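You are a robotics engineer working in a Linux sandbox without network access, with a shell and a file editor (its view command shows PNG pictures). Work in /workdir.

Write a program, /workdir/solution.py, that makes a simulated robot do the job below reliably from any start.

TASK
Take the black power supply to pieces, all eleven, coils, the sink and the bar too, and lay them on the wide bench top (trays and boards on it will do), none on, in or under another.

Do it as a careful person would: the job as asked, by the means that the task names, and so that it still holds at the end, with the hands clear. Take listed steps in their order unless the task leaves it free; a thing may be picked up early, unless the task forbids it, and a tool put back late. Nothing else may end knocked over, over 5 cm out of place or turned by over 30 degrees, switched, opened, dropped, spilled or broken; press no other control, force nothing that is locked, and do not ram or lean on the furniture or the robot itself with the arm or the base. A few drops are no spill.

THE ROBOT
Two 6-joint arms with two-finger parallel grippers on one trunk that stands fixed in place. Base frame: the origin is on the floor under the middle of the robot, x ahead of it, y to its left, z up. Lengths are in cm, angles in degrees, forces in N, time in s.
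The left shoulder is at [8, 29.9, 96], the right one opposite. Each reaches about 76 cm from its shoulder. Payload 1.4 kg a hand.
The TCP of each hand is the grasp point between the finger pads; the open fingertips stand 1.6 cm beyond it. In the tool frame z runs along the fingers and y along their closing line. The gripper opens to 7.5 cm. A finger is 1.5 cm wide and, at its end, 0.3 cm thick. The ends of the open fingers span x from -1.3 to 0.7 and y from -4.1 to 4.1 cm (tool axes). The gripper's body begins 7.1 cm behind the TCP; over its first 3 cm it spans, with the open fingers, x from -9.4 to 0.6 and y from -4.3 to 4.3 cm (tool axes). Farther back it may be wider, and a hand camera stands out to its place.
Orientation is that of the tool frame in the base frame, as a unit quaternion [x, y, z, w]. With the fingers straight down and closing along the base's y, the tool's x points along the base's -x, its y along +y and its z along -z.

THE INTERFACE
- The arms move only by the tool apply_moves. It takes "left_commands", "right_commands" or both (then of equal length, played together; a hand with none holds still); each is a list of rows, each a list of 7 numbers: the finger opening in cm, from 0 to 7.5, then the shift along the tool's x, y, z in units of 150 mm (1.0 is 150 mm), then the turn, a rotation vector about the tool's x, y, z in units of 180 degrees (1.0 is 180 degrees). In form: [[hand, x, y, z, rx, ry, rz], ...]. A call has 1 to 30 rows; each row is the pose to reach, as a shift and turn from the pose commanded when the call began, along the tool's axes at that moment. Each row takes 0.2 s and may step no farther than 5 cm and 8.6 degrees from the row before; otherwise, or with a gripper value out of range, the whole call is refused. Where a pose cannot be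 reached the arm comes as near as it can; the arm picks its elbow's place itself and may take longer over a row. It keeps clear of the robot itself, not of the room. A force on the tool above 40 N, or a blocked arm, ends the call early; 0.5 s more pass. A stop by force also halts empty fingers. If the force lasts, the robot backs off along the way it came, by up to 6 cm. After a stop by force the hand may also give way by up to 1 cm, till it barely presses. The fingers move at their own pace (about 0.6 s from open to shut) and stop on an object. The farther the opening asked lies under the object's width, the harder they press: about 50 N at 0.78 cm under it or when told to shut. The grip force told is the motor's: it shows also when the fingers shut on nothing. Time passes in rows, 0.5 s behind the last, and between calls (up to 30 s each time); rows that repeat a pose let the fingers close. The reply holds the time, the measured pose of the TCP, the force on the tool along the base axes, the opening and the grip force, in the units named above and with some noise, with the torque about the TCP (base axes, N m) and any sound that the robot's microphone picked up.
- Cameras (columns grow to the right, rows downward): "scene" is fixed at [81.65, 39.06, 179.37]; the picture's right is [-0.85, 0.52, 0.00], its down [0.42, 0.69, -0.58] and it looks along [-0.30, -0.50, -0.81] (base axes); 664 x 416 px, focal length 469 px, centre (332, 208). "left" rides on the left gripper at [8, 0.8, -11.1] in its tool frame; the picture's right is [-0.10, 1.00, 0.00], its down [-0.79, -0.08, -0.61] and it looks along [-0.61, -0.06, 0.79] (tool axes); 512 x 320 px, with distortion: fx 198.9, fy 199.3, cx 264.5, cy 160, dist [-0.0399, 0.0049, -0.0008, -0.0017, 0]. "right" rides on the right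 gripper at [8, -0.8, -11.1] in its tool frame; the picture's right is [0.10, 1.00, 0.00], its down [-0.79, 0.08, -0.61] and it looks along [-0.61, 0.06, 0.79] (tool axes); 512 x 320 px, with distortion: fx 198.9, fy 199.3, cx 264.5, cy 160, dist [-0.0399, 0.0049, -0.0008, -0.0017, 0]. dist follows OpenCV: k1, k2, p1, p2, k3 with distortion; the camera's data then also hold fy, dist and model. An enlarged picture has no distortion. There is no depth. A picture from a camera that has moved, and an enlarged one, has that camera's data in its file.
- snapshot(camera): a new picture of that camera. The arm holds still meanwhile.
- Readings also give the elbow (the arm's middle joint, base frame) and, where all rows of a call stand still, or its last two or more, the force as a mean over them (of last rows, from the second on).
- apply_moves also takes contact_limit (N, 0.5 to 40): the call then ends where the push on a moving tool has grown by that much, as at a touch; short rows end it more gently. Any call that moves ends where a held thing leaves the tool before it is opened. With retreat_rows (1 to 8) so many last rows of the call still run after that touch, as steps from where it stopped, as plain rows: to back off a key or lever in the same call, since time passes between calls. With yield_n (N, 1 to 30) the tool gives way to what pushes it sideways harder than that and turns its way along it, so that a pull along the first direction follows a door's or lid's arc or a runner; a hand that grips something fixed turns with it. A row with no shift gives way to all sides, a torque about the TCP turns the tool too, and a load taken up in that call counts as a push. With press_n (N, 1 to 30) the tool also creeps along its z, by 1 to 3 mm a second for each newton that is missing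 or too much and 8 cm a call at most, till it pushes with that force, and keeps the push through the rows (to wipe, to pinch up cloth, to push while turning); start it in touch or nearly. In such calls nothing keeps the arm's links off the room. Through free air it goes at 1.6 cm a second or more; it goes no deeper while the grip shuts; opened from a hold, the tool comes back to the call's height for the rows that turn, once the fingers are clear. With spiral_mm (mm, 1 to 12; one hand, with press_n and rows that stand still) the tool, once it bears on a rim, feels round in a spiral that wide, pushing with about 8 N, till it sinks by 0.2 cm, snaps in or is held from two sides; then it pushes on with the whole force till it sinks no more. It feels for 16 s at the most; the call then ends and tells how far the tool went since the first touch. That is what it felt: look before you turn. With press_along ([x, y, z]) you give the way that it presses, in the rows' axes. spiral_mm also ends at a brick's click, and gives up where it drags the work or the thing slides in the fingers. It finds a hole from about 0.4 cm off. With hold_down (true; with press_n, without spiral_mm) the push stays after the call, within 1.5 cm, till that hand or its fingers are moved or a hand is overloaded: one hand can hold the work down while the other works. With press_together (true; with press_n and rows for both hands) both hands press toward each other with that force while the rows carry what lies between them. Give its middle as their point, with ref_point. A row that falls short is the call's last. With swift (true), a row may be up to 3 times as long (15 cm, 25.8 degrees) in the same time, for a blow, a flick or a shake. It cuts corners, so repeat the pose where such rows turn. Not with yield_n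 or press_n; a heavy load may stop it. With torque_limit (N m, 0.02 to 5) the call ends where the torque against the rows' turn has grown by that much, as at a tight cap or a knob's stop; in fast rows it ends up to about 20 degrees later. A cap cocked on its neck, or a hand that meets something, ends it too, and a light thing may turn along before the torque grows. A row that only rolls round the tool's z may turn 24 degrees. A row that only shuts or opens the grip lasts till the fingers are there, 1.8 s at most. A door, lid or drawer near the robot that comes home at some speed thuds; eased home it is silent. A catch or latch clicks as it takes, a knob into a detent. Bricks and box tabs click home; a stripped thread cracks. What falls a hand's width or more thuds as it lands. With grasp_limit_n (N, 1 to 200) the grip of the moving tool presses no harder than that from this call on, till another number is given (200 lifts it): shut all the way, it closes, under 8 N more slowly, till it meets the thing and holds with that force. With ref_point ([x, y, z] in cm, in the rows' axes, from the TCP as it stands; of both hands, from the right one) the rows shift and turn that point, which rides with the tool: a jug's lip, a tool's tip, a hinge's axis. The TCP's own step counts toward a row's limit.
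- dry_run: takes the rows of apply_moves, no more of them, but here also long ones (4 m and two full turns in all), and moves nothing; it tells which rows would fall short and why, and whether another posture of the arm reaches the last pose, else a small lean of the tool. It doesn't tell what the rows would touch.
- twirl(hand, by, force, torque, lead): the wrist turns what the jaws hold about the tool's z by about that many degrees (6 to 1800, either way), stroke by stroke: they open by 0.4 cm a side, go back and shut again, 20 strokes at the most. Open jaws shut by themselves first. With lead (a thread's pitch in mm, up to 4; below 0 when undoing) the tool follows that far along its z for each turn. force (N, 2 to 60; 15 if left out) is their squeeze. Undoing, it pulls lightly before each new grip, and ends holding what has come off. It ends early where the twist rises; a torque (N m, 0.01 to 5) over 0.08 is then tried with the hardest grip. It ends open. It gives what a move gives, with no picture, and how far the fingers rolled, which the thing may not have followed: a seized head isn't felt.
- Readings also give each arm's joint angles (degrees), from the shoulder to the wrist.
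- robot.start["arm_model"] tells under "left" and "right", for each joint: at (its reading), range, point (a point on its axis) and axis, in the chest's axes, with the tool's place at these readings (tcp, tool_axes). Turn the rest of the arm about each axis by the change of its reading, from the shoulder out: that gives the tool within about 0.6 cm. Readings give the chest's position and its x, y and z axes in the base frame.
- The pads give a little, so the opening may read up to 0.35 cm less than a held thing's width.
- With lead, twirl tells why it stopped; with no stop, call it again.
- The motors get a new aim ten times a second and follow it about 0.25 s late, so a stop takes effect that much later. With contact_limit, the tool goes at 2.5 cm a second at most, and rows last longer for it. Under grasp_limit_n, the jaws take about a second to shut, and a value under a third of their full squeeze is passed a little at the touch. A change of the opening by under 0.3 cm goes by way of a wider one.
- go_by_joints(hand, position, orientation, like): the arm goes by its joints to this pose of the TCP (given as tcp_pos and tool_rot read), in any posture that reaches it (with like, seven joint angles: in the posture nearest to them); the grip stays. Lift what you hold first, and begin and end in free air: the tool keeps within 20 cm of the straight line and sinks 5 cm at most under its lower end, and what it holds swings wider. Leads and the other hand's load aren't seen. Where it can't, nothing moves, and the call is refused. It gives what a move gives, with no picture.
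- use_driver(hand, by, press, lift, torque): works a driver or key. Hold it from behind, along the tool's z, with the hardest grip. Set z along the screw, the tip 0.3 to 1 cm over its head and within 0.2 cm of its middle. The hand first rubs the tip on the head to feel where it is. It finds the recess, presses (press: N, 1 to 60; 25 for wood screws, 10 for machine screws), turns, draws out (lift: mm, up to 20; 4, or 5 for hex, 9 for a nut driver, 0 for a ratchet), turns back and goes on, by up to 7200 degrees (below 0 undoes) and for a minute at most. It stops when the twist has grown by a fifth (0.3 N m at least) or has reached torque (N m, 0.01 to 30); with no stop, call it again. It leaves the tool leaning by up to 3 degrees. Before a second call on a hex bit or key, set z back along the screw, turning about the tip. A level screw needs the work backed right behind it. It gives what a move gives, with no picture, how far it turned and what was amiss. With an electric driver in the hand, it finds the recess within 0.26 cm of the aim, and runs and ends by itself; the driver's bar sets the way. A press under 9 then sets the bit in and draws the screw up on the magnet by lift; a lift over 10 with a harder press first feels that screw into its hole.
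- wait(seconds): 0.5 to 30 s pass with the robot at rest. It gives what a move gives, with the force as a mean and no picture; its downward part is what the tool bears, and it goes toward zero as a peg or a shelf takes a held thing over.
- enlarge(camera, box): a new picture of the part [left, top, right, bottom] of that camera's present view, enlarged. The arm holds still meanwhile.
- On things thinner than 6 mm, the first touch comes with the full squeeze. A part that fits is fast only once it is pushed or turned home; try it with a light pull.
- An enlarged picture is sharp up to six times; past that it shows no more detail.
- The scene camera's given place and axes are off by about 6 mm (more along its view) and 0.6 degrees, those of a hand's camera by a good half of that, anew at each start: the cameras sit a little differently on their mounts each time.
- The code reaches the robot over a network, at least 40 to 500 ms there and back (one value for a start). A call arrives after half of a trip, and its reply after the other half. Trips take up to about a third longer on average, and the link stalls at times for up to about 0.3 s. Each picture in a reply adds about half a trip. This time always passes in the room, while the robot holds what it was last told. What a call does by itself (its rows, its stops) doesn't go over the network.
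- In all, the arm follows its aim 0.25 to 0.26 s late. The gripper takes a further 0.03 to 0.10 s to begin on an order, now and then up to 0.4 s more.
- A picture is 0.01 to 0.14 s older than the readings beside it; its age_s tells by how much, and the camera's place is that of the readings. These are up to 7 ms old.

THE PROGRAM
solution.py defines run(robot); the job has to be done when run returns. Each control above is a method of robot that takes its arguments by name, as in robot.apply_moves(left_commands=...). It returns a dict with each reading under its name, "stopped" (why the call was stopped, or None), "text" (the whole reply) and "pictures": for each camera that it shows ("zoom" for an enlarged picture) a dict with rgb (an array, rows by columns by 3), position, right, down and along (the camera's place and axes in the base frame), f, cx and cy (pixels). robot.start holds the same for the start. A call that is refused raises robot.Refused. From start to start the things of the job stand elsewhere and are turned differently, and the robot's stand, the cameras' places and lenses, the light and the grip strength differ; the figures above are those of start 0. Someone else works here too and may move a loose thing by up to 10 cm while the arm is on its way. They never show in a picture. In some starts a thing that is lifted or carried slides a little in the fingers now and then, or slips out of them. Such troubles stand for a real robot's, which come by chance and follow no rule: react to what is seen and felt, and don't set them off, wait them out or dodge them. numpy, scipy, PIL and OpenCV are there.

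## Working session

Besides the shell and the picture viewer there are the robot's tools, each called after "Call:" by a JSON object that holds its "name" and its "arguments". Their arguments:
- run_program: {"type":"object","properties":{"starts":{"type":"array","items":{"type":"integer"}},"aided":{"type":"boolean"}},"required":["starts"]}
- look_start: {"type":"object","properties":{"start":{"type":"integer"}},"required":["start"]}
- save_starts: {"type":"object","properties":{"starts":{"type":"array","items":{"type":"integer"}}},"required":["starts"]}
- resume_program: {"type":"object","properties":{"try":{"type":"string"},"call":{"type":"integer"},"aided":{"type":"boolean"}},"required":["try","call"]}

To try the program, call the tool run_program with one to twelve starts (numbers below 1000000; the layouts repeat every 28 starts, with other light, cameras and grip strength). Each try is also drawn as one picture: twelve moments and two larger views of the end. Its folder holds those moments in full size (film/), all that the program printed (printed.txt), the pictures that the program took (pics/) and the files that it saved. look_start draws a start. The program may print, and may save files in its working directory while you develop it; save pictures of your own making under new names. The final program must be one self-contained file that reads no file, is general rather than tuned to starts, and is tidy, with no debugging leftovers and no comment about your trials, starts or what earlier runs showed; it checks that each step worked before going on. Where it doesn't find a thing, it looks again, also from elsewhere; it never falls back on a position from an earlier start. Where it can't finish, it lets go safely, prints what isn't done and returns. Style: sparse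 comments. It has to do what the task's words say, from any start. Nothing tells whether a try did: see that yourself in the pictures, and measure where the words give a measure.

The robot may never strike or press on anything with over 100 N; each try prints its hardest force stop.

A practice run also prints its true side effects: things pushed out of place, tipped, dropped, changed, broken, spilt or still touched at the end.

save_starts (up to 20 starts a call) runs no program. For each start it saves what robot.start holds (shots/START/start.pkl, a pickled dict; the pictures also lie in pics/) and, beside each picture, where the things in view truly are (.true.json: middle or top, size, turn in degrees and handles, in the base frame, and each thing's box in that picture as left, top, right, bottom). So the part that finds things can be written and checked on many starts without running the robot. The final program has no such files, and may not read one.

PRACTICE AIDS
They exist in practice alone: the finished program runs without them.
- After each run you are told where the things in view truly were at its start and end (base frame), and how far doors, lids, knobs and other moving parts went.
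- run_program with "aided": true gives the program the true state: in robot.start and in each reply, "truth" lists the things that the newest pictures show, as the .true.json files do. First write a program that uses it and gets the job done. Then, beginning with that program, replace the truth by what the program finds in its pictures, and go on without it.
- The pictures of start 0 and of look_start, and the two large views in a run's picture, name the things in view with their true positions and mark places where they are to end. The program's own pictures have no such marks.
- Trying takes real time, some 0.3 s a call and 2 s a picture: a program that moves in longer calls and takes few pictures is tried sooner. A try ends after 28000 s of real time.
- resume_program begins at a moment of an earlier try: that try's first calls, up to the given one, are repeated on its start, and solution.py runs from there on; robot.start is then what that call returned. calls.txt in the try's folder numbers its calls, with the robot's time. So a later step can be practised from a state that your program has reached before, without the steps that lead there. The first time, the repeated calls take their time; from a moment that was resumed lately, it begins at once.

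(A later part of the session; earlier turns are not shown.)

View /workdir/viz/a.png

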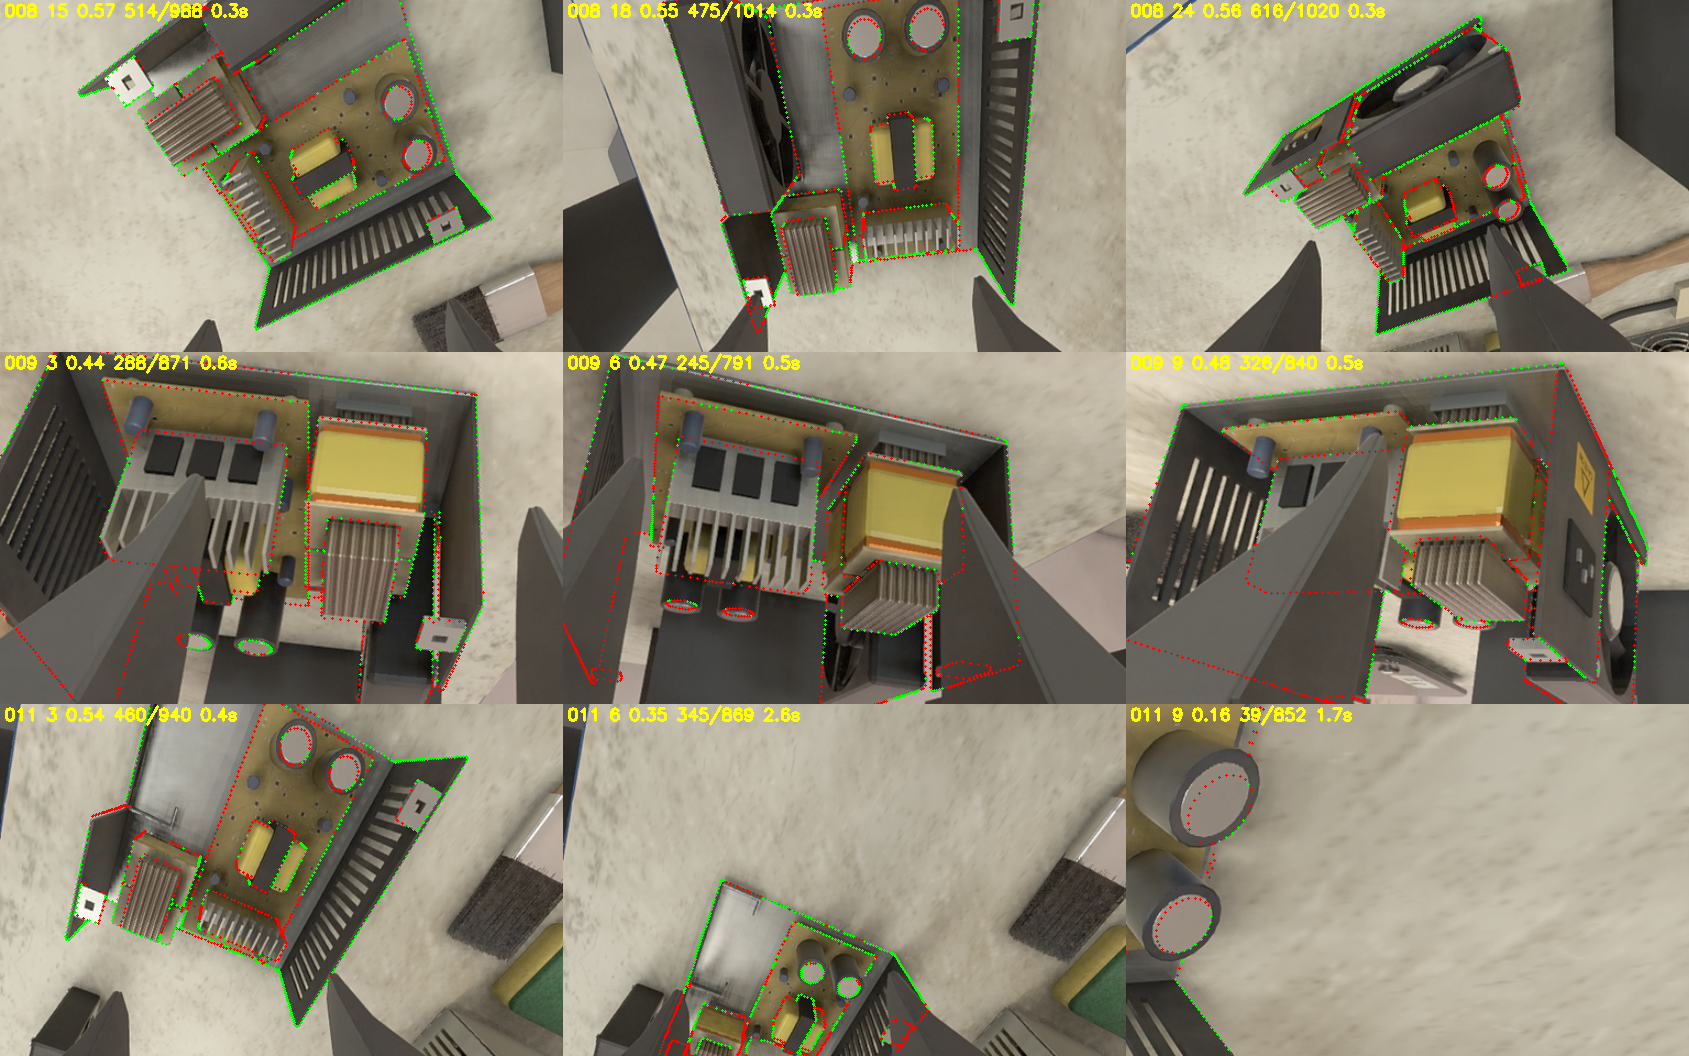

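```bash
cd /workdir; ls; ls src dev runs | head -100; cat src/a_core.py
```

```text
dev
pics
runs
shots
solution.py
src
start0
viz
dev:
build.sh
cal1.py
cal2.py
calrun.py
hooks.py
inner.py
kin.py
lib0.py
m1.py
m2.py
m3.py
mont.py
p1.py
shape.py
show.py
tips.py
tips2.py
util.py
vis0.py
x1.py
x2.py
x3.py
x4.py
x5.py
x6.py
x7.py
x8.py
xlib.py
xlook.py

runs:
002_start1
004_start0
005_start26
006_start1
006_start27
006_start7
007_start27
008_start23
008_start26
008_start27
008_start4
008_start5
008_start7
009_start26
010_start26
011_start26
012_start26
013_start26
014_start26
015_start26
016_start26
017_start26

src:
a_core.py
b_vision.py
"""Takes the black power supply to pieces and lays the pieces apart on the bench."""
import cv2
import numpy as np
from scipy.ndimage import map_coordinates
from scipy.spatial.transform import Rotation

BENCH_Z = 76.0
UP = np.array([0.0, 0.0, 1.0])
JOINTS = [0, 1, 3, 4, 5, 6]
LIMITS = np.array([[-148, 173], [-88, 118], [2, 175], [-88, 88], [2, 178], [-118, 118]], float)
UPPER_ARM, FOREARM, WRIST_LINK, ELBOW_BEND = 26.4, 25.223, 7.4, 13.76
WRIST = np.array([-4.4, 0.0, -16.63])
STIFFNESS = np.array([80.0, 80, 80, 40, 15, 10])
FLIP = np.diag([-1.0, 1.0, -1.0])


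class Trouble(Exception):
    pass


def rot(axis, deg):
    a = np.radians(np.asarray(deg, float))
    i, j = (axis + 1) % 3, (axis + 2) % 3
    m = np.zeros(a.shape + (3, 3))
    m[..., axis, axis] = 1
    m[..., i, i] = m[..., j, j] = np.cos(a)
    m[..., j, i] = np.sin(a)
    m[..., i, j] = -np.sin(a)
    return m


def rz(deg):
    return rot(2, deg)


def from_rv(deg):
    return Rotation.from_rotvec(deg, degrees=True).as_matrix()


def to_rv(m):
    return Rotation.from_matrix(m).as_rotvec(degrees=True)


def mv(m, v):
    return np.einsum("...ij,...j->...i", m, v)


def tr(m):
    return np.swapaxes(m, -1, -2)


def wrap(deg):
    return (deg + 180) % 360 - 180


def norm(v):
    return np.linalg.norm(v, axis=-1)


def hand(yaw, lean=0.0, side=0.0):
    """Fingers down, camera behind them; lean swings the tips ahead, side to the left."""
    return rz(yaw) @ rot(1, -np.asarray(lean, float)) @ rot(0, side) @ FLIP


def forward(q, sign):
    turn = rz(-sign * q[..., 0])
    a = np.radians(np.stack([q[..., 1], q[..., 1] + q[..., 2] - ELBOW_BEND, q[..., 1:4].sum(-1)], -1))
    links = np.array([UPPER_ARM, FOREARM, WRIST_LINK])
    wrist = turn[..., 0] * (2 + np.sin(a) @ links)[..., None] + UP * (np.cos(a) @ links)[..., None]
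    R = (turn @ rot(1, q[..., 1:4].sum(-1) - 180) @ rot(0, sign * (q[..., 4] - 90))
         @ rz(sign * q[..., 5]) @ FLIP)
    return wrist + [6, 30 * sign, 96] - R @ WRIST, R


def inverse(p, R, sign):
    """Joint angles, and how many degrees they keep from their limits (below 0: out of reach)."""
    w = p + R @ WRIST - [6, 30 * sign, 96]
    azimuth = np.degrees(np.arctan2(w[..., 1], w[..., 0]))
    m = rz(-azimuth) @ R @ FLIP
    pitch = np.degrees(np.arctan2(m[..., 0, 2], m[..., 2, 2]))
    tilt = np.degrees(np.arcsin(np.clip(-m[..., 1, 2], -1, 1)))
    roll = np.degrees(np.arctan2(m[..., 1, 0], m[..., 1, 1]))
    r = norm(w[..., :2]) - 2 + WRIST_LINK * np.sin(np.radians(pitch))
    h = w[..., 2] + WRIST_LINK * np.cos(np.radians(pitch))
    cos = (r * r + h * h - UPPER_ARM ** 2 - FOREARM ** 2) / (2 * UPPER_ARM * FOREARM)
    bend = np.arccos(np.clip(cos, -1, 1))
    q1 = np.degrees(np.arctan2(r, h) - np.arctan2(FOREARM * np.sin(bend), UPPER_ARM + FOREARM * np.cos(bend)))
    q2 = np.degrees(bend) + ELBOW_BEND
    q = np.stack([-sign * azimuth, q1, q2, pitch + 180 - q1 - q2, 90 + sign * tilt, sign * roll], -1)
    margin = np.minimum(q - LIMITS[:, 0], LIMITS[:, 1] - q).min(-1)
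    return q, np.minimum(margin, np.where(cos < 1, np.degrees(bend), 100 * (1 - cos)) - 22)


def braced(p, R, sign, force):
    """The pose to command so that the soft arm, held at p, R, pushes with this force."""
    q = inverse(p, R, sign)[0]
    p0, R0 = forward(q, sign)
    levers = (forward(q + 0.1 * np.eye(6), sign)[0] - p0) / np.radians(0.1) / 100
    p1, R1 = forward(q + np.degrees(levers @ force / STIFFNESS), sign)
    return p + p1 - p0, R1 @ R0.T @ R


class Camera:
    """A picture and the pose it was taken from: x_camera = R (x - c)."""

    def __init__(self, pic, R=None, c=None):
        self.pic = pic
        self.f = pic["f"]
        self.centre = np.array([pic["cx"], pic["cy"]]) - 0.5
        if R is None:
            u, _, v = np.linalg.svd(np.array([pic["right"], pic["down"], pic["along"]]))
            R, c = u @ v, np.array(pic["position"], float)
        self.R, self.c = R, c

    def project(self, x):
        v = (np.asarray(x) - self.c) @ self.R.T
        return self.f * v[..., :2] / np.maximum(v[..., 2:], 0.5) + self.centre

    def ray(self, u):
        d = (np.asarray(u, float) - self.centre) / self.f
        return np.concatenate([d, np.ones(d.shape[:-1] + (1,))], -1) @ self.R

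    def hit(self, u, z):
        d = self.ray(u)
        return self.c + d * (z - self.c[2]) / d[..., 2:]

    def into(self, R, t):
        return Camera(self.pic, self.R @ R, R.T @ (self.c - t))

    def inside(self, u, border=0):
        h, w = self.pic["rgb"].shape[:2]
        return ((u >= border) & (u <= [w - 1 - border, h - 1 - border])).all(-1)

    def flatten(self, image, z, x0, y0, nx, ny, step):
        """The image as it lies on the level plane z; columns run along x, rows along y."""
        x, y = np.meshgrid(x0 + step * np.arange(nx), y0 + step * np.arange(ny))
        u = self.project(np.dstack([x, y, np.full_like(x, z)])).astype(np.float32)
        return cv2.remap(image, u[..., 0], u[..., 1], cv2.INTER_LINEAR), self.inside(u)


# Errors of one arm: joint zeros, shift and turn of its base, turn of its camera,
# and a shift and turn that hold only near the present posture.
ARM_SPREAD = np.array([1.2, 1.2, 1.2, 3.5, 2.0, 2.0] + [1.2] * 3 + [0.6] * 3 + [0.4] * 3
                      + [0.1] * 3 + [0.2] * 3)
FINGER_TIP = np.array([0.55, 0.0, 1.68])


class Filter:
    """Kalman filter over both arms' errors and the supply's x, y and yaw."""

    def __init__(self):
        self.x = np.zeros(45)
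        self.P = np.diag(np.r_[ARM_SPREAD, ARM_SPREAD, 3, 3, 10] ** 2)

    @property
    def supply(self):
        return rz(self.x[44]), np.array([self.x[42], self.x[43], BENCH_Z])

    def loosen_supply(self, cm, deg):
        self.P[42:, 42:] += np.diag([cm, cm, deg]) ** 2

    def forget_local(self, arm, travel):
        k = np.arange(15, 21) + arm.first
        keep = np.exp(-travel / 15)
        self.x[k] *= keep
        self.P[k] *= keep
        self.P[:, k] *= keep
        self.P[k, k] += (1 - keep ** 2) * ARM_SPREAD[15:] ** 2

    def predict(self, arm, pic, x=None):
        """The camera in the supply's frame, and its Jacobian (shift in cm, turn in degrees)."""
        xs = (self.x if x is None else x) + np.vstack([np.zeros(45), 0.01 * np.eye(45)])
        R, c = arm.camera_pose(pic, xs[:, arm.first:arm.first + 21])
        turn = rz(xs[:, 44])
        c = mv(tr(turn), c - np.c_[xs[:, 42:44], np.full(46, BENCH_Z)])
        R = R @ turn
        return Camera(pic, R[0], c[0]), np.c_[c[1:] - c[0], to_rv(tr(R[1:]) @ R[0])].T / 0.01

    def surprise(self, arm, seen, noise):
        cam, J = self.predict(arm, seen.pic)
        e = np.r_[seen.c - cam.c, to_rv(seen.R.T @ cam.R)]
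        return e @ np.linalg.solve(J @ self.P @ J.T + noise, e)

    def update(self, arm, seen, noise):
        x = self.x
        for _ in range(3):
            cam, J = self.predict(arm, seen.pic, x)
            e = np.r_[seen.c - cam.c, to_rv(seen.R.T @ cam.R)] + J @ (x - self.x)
            gain = self.P @ J.T @ np.linalg.inv(J @ self.P @ J.T + noise)
            x = self.x + gain @ e
        self.x = x
        self.P = self.P - gain @ J @ self.P
        self.P = (self.P + self.P.T) / 2


class Arm:
    """One arm, moved in true bench coordinates through the filter's model of its errors."""

    def __init__(self, robot, name, belief):
        self.robot, self.name, self.belief = robot, name, belief
        self.sign = s = 1 if name == "left" else -1
        self.first = 0 if s > 0 else 21
        self.reply = robot.start
        self.cmd = self.read()
        self.opening = 7.5
        self.cam_at = np.array([8.04, 0.78 * s, -11.07])
        u, _, v = np.linalg.svd([[-0.0972 * s, 0.9953, 0], [-0.787, -0.077 * s, -0.612],
                                 [-0.6091, -0.0593 * s, 0.7909]])
        self.cam_axes = u @ v
        self.tip_seen = self.cam_axes @ (FINGER_TIP - self.cam_at)

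    def get(self, key):
        return np.array(self.reply[self.name + "_" + key], float)

    def read(self):
        return self.get("tcp_pos"), Rotation.from_quat(self.get("tool_rot")).as_matrix()

    @property
    def errors(self):
        return self.belief.x[self.first:self.first + 21]

    @property
    def width(self):
        return float(self.get("grip_width"))

    def true(self, p, R, e=None):
        e = self.errors if e is None else e
        q = inverse(p, R, self.sign)[0]
        p0, R0 = forward(q, self.sign)
        p1, R1 = forward(q + e[..., :6], self.sign)
        base, turn = np.array([6, 30 * self.sign, 96]), from_rv(e[..., 9:12])
        p = mv(turn, p1 + p - p0 - base) + base + e[..., 6:9] + e[..., 15:18]
        return p, from_rv(e[..., 18:21]) @ turn @ R1 @ tr(R0) @ R

    def to_read(self, p, R):
        rp, rR = p, R
        for _ in range(4):
            tp, tR = self.true(rp, rR)
            rp, rR = rp + p - tp, from_rv(to_rv(R @ tr(tR) @ rR))
        return rp, rR

    def pose(self):
        return self.true(*self.read())

    def aim(self):
        return self.true(*self.cmd)

    def margin(self, p, R):
        return inverse(*self.to_read(p, R), self.sign)[1]

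    def mounted(self, p, R, e=None):
        e = self.errors if e is None else e
        axes = self.cam_axes @ from_rv(e[..., 12:15])
        return axes @ tr(R), p + mv(R, FINGER_TIP - mv(tr(axes), self.tip_seen))

    def tool_in(self, pic, e=None):
        cam = Camera(pic)
        R = cam.R.T @ self.cam_axes
        return self.true(cam.c - R @ self.cam_at, R, e)

    def camera_pose(self, pic, e=None):
        return self.mounted(*self.tool_in(pic, e), e)

    def pixels(self, points, p, R):
        """Where points would lie in the whole picture, were the hand at p, R."""
        axes, c = self.mounted(p, R)
        v = (points - c[..., None, :]) @ tr(axes)
        return 199 * v[..., :2] / np.maximum(v[..., 2:], 0.5) + [264.5, 160]

    def enlarge(self, box):
        box = [int(round(v)) for v in box]
        return self.robot.enlarge(camera=self.name, box=box)["pictures"]["zoom"]

    def photo(self, points, border=8):
        u = np.clip(self.pixels(np.asarray(points, float), *self.pose()), 0, [512, 320])
        low, high = u.min(0) - border, u.max(0) + border
        half = np.clip(((high - low) / [3.2, 2]).max(), 27, 160) * np.array([1.6, 1])
        middle = np.clip((low + high) / 2, half, [512, 320] - half)
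        pic = self.enlarge(np.r_[middle - half, middle + half])
        return Camera(pic, *self.camera_pose(pic))

    def play(self, ps, Rs, opening=None, **options):
        """Runs poses given as readings; returns why it stopped early, or None."""
        if opening is not None:
            self.opening = float(np.clip(opening, 0, 7.5))
        for i in range(0, len(ps), 30):
            p0, R0 = self.cmd
            p, R = ps[i:i + 30], Rs[i:i + 30]
            rows = np.c_[np.full(len(p), self.opening), (p - p0) @ R0 / 15, to_rv(R0.T @ R) / 180]
            self.reply = self.robot.apply_moves(**{self.name + "_commands": rows.tolist()}, **options)
            self.cmd = p[-1], R[-1]
            self.belief.forget_local(self, norm(p[-1] - p0) + norm(to_rv(R0.T @ R[-1])) / 5)
            stop = self.reply["stopped"] or ("out of reach" if "out of reach" in self.reply["text"] else None)
            if stop:
                self.cmd = self.read()
                return stop
        return None

    def move(self, way, opening=None, step=2.5, turn=8.0, hold=0, **options):
        """Straight lines through the true poses in way."""
        p0, R0 = self.cmd
        ps, Rs = [], []
        for pose in way:
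            p, R = self.to_read(np.asarray(pose[0], float), pose[1])
            rv = to_rv(R0.T @ R)
            n = int(max(norm(p - p0) / step, norm(rv) / turn)) + 1
            t = np.arange(1, n + 1)[:, None] / n
            ps += list(p0 + t * (p - p0))
            Rs += list(R0 @ from_rv(t * rv))
            p0, R0 = p, R
        return self.play(np.array(ps + [p0] * hold), np.array(Rs + [R0] * hold), opening, **options)

    def shift(self, by, **options):
        p, R = self.aim()
        return self.move([(p + by, R)], **options)

    def grip(self, opening, rows=1, **options):
        return self.play(np.array([self.cmd[0]] * rows), np.array([self.cmd[1]] * rows), opening, **options)

    def settle(self, p, R, within=0.1, tries=4):
        """Works off what friction and sag leave between the hand and p, R."""
        goal = self.to_read(np.asarray(p, float), R)
        for _ in range(tries):
            at = self.read()
            miss, twist = goal[0] - at[0], to_rv(goal[1] @ at[1].T)
            if norm(miss) < within and norm(twist) < 1:
                break
            miss, twist = miss / max(1, norm(miss) / 3), twist / max(1, norm(twist) / 6)
            if self.play((self.cmd[0] + miss)[None], (from_rv(twist) @ self.cmd[1])[None]):
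                break
        return norm(goal[0] - self.read()[0])
```

```bash
cd /workdir; cat src/b_vision.py; cat dev/inner.py
```

```text
def brightness(pic):
    return cv2.GaussianBlur(np.sqrt(pic["rgb"].astype(np.float32).mean(2) / 255), (0, 0), 0.6)


def outline(x0, x1, y0, y1, z, sign=0):
    c = np.array([(x0, y0, z), (x1, y0, z), (x1, y1, z), (x0, y1, z)], float)
    return [(c[i], c[(i + 1) % 4], sign) for i in range(4)]


def dots(edges, step=0.25):
    """Points along edges, with their direction and the sign of the step in brightness."""
    points, along, signs = [], [], []
    for a, b, sign in edges:
        a, b = np.array(a, float), np.array(b, float)
        n = max(2, int(norm(b - a) / step))
        points += list(a + (np.arange(n)[:, None] + 0.5) / n * (b - a))
        along += [(b - a) / norm(b - a)] * n
        signs += [sign] * n
    return np.array(points), np.array(along), np.array(signs)


def seek_edges(cam, image, model, reach, least=0.035):
    points, along, signs = model
    u = cam.project(points)
    d = cam.project(points + 0.05 * along) - u
    d /= norm(d)[:, None] + 1e-9
    n = np.c_[-d[:, 1], d[:, 0]]
    s = np.arange(-reach - 1, reach + 1.01, 0.5)
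    line = u[:, None] + s[:, None] * n[:, None]
    profile = sum(map_coordinates(image, np.moveaxis(line + k * d[:, None], 2, 0)[::-1], order=1, mode="nearest")
                  for k in (-1, 0, 1)) / 3
    slope, s = profile[:, 2:] - profile[:, :-2], s[1:-1]
    slope = np.where(signs[:, None] == 0, np.abs(slope), slope * signs[:, None])
    j = np.clip(np.argmax(slope * np.exp(-0.3 * (s / reach) ** 2), 1), 1, len(s) - 2)
    a, b, c = (slope[np.arange(len(j)), j + k] for k in (-1, 0, 1))
    off = s[j] + 0.5 * np.clip(0.5 * (a - c) / np.minimum(a - 2 * b + c, -1e-6), -1, 1)
    return u + off[:, None] * n, n, (b > least) & cam.inside(u, 2)


def fit_edges(cam, image, model, spread, reaches=(12, 6, 3, 2, 2), least=0.035):
    """Moves the camera till the model's edges meet the picture's; gives the fit's information too."""
    points, start, prior = model[0], cam, np.linalg.inv(spread)
    for reach in reaches:
        found, n, ok = seek_edges(cam, image, model, reach, least)
        scale = max(0.4, reach / 4)
        for _ in range(5):
            v = (points - cam.c) @ cam.R.T
            miss = ((cam.project(points) - found) * n).sum(1)
            a = np.c_[n, -(n * v[:, :2]).sum(1) / v[:, 2]] * cam.f / v[:, 2:] @ cam.R
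            J = np.c_[-a, np.radians(np.cross(a, points - cam.c))]
            w = ok / (1 + (miss / scale) ** 2) ** 2 / (2 * scale) ** 2
            info = J.T @ (J * w[:, None])
            e = np.r_[cam.c - start.c, to_rv(cam.R.T @ start.R)]
            d = -np.linalg.solve(info + prior, J.T @ (w * miss) + prior @ e)
            cam = Camera(cam.pic, cam.R @ from_rv(d[3:]).T, cam.c + d[:3])
    miss = ((cam.project(points) - found) * n).sum(1)
    return cam, ok & (np.abs(miss) < 0.9), info


# The supply's own frame: origin under its middle, the fan's wall toward -y.
HOOD_TOP = 8.4
RATING = (-6.7, -2.08, -5.5, -1.28)
SCRAP = (2.16, 6.22, 3.29, 4.74)
HOOD_EDGES = dots(outline(-7.5, 7.5, -7, 7, HOOD_TOP, 1) + outline(*RATING, HOOD_TOP, -1)
                  + outline(*SCRAP, HOOD_TOP, -1))
HOOD_CORNERS = np.array([(x, y, HOOD_TOP) for x in (-7.5, 7.5) for y in (-7, 7)])
SCREWS = np.array([(5.0, -6.2, 0.0), (-5.0, 6.2, 0.0)])


def match_hood(cam, image, reach, turns, step=0.15):
    n, m = int(6.8 / step), int(reach / step)
    x, y = np.meshgrid(*[np.arange(-n, n + 1) * step] * 2)
    pattern = np.zeros(x.shape, np.float32)
    for x0, x1, y0, y1 in (RATING, SCRAP):
        pattern[(x > x0) & (x < x1) & (y > y0) & (y < y1)] = 1
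    best = (-1, cam)
    for turn in turns:
        turned = cam.into(rz(turn), np.zeros(3))
        flat, seen = turned.flatten(image, HOOD_TOP, *[-(n + m) * step] * 2, *[2 * (n + m) + 1] * 2, step)
        flat[~seen] = 0.4
        _, score, _, at = cv2.minMaxLoc(cv2.matchTemplate(flat, pattern, cv2.TM_CCOEFF_NORMED))
        if score > best[0]:
            best = score, turned.into(np.eye(3), np.r_[(np.array(at) - m) * step, 0])
    return best


def find_tip(cam, image, guess):
    """Pixel of a dark fingertip against the bare bench, or None."""
    x0, y0 = (cam.project(guess) - [30, 26]).astype(int)
    part = cv2.resize(image[y0:y0 + 70, x0:x0 + 60], None, fx=4, fy=4, interpolation=cv2.INTER_CUBIC)
    dark, light = np.percentile(part, [5, 70])
    _, labels = cv2.connectedComponents((part < (dark + light) / 2).astype(np.uint8))
    if light - dark < 0.15 or not labels[-1].any():
        return None
    finger = labels == np.bincount(labels[-1][labels[-1] > 0]).argmax()
    widths = finger.sum(1)
    top = np.argmax(widths >= 12)
    if not 8 < top < 200 or widths[top + 20] > 70 or widths[top + 60] > 130:
        return None
    return np.array([x0 + (np.nonzero(finger[top + 6:top + 14])[1].mean() + 0.5) / 4, y0 + top / 4]) - 0.5


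def measure_tips(arm, pic):
    """The point midway between the open fingertips, in the camera's axes."""
    cam, image = Camera(pic, arm.cam_axes, arm.cam_at), brightness(pic)
    half = np.array([0, arm.width / 2 + 0.17, 0])
    tips = [find_tip(cam, image, FINGER_TIP + s * half) for s in (-1, 1)]
    if tips[0] is None or tips[1] is None:
        return None
    a, b = cam.ray(tips)
    reach, left_over = np.linalg.lstsq(np.c_[-a, b], 2 * half, rcond=None)[:2]
    middle = (reach[0] * a + reach[1] * b) / 2
    if left_over[0] > 0.25 ** 2 or norm(middle + cam.c - FINGER_TIP) > 1.5:
        return None
    return arm.cam_axes @ middle


BOX=dict(floor=(-7.25,7.25,-7,7,0,.2),back=(-7.25,7.25,6.8,7,0,8.25),front=(1.1,7.25,-7,-6.8,0,8.25),sill=(-7.25,1.1,-7,-6.8,0,1.0),
 tab1=(4.2,5.8,-6.8,-5.6,8.05,8.25),tab2=(-5.8,-4.2,5.6,6.8,8.05,8.25),board=(-6.8,6.8,-1.4,5.4,.84,1),
 iron=(-1.7,1.7,1.4,2.6,1,4.1),wind=(-1.3,1.3,.4,3.6,1.4,3.7),cap1=(-6,-4.2,-.3,1.5,1,4.35),cap2=(-6,-4.2,2.5,4.3,1,4.35),
 fan=(-6.9,.9,-6.65,-4.35,.2,8.15),sink=(3.6,4.8,-.6,4.6,1,5.8),coil1=(1.85,4.25,-5.4,-1.8,1.4,5.1),coil2=(4.35,6.75,-5.4,-1.8,1.4,5.1),bar=(2.35,6.25,-4.7,-2.5,5.1,6.5))
def silhouette(box,c):
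    b=np.reshape(box,(3,2));out=[]
    faces=np.c_[c<b[:,0],c>b[:,1]]
    for k in range(3):
        i,j=(k+1)%3,(k+2)%3
        for s in(0,1):
            for t in(0,1):
                if faces[i,s]!=faces[j,t]:
                    e=np.zeros((2,3));e[:,k]=b[k];e[:,i]=b[i,s];e[:,j]=b[j,t];out.append((e[0],e[1],0))
    return out
def hidden(points,c,boxes):
    b=np.reshape(boxes,(-1,1,3,2))+[.03,-.03]
    t=(b-points[:,:,None])/(c-points+1e-9)[:,:,None]
    return (np.maximum(t.min(-1).max(-1),0)<t.max(-1).min(-1)).any(0)
def ring(x,y,z,r,n=14):
    a=np.linspace(0,2*np.pi,n+1);p=np.c_[x+r*np.cos(a),y+r*np.sin(a),z+0*a]
    return [(p[i],p[i+1],0) for i in range(n)]
def model(c,names,step=.25):
    e=sum((silhouette(BOX[n],c) for n in names if n[:3]!='cap'),[])
    if 'cap1' in names: e+=ring(-5.1,.6,4.4,.75)+ring(-5.1,3.4,4.4,.75)
    m=dots(e,step);k=~hidden(m[0],c,[BOX[n] for n in names])
    return tuple(v[k] for v in m)
def edge_maps(pic,px):
    """Strength of edges in eight directions, spread by px pixels."""
    rgb=cv2.GaussianBlur(np.sqrt(pic['rgb'].astype(np.float32)/255),(0,0),1.0)
    gx,gy=cv2.Sobel(rgb,-1,1,0)/8,cv2.Sobel(rgb,-1,0,1)/8
    k=np.argmax(gx**2+gy**2,2)[...,None];gx,gy=(np.take_along_axis(g,k,2)[...,0] for g in(gx,gy))
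    mag=np.clip((np.hypot(gx,gy)-.008)/.02,0,1);ang=np.arctan2(gy,gx)
    n=2*int(px)+1;maps=[]
    for a in np.arange(8)*np.pi/8:
        e=(mag*np.clip(np.cos(2*(ang-a))*4-3,0,1)).astype(np.float32)
        e=cv2.blur(e,(3,3))
        maps.append(cv2.blur(cv2.dilate(e,np.ones((n,n))),(n,n)))
    maps=np.array(maps)
    return maps-.5*maps.mean(0)
def match_edges(cam,names,reach,turns,step,lifts=(0,)):
    px=step*cam.f/norm(cam.c-[0,0,4])/2
    maps=edge_maps(cam.pic,max(1,px));h,w=maps.shape[1:]
    g=np.arange(-reach,reach+1e-6,step);shifts=np.stack(np.meshgrid(g,g,lifts),-1).reshape(-1,3)
    best=(-9,cam)
    for turn in turns:
        c=cam.into(rz(turn),np.zeros(3));p,d,_=model(c.c,names,.8)
        t=c.project(p+.05*d)-c.project(p);k=np.round((np.arctan2(t[:,1],t[:,0])+np.pi/2)/np.pi*8).astype(int)%8
        v=((p-c.c)@c.R.T).astype(np.float32)+(shifts@c.R.T).astype(np.float32)[:,None]
        u=c.f*v[...,:2]/np.maximum(v[...,2:],.5)+c.centre
        ok=c.inside(u);u=np.where(ok[...,None],u+.5,0).astype(np.int32)
        s=np.where(ok,maps[k,u[...,1],u[...,0]],.1).mean(1);i=s.argmax()
        if s[i]>best[0]: best=s[i],c.into(np.eye(3),shifts[i])
    return best
CORNERS=np.array([(x,y,z) for x in(-7.3,7.3) for y in(-7,7) for z in(0,8.3)])
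def look_in(a,names,reach=2,turns=(-4,0,4),lifts=(0,),tag='in'):
    B=a.belief;Rs,ts=B.supply
    pic=a.photo(CORNERS@Rs.T+ts,6+6*reach).pic
    cam,J=B.predict(a,pic);g=brightness(pic)
    sc,c1=match_edges(cam,names,reach,turns,.4,lifts)
    seen,ok,info=fit_edges(c1,g,model(c1.c,names),np.diag([1,1,1,3,3,3.])**2,reaches=(8,5,3,2,2))
    noise=np.linalg.inv(info+1e-3*np.eye(6))
    print('look',a.name[0],round(float(sc),2),ok.sum(),len(ok),'surprise',round(B.surprise(a,seen,noise),1),seen.c-cam.c,to_rv(seen.R.T@cam.R))
    if ok.mean()>.25: B.update(a,seen,noise)
    keep(a,pic,tag);LOG[-1]['seen']=(seen.R,seen.c);LOG[-1]['names']=list(names)
```

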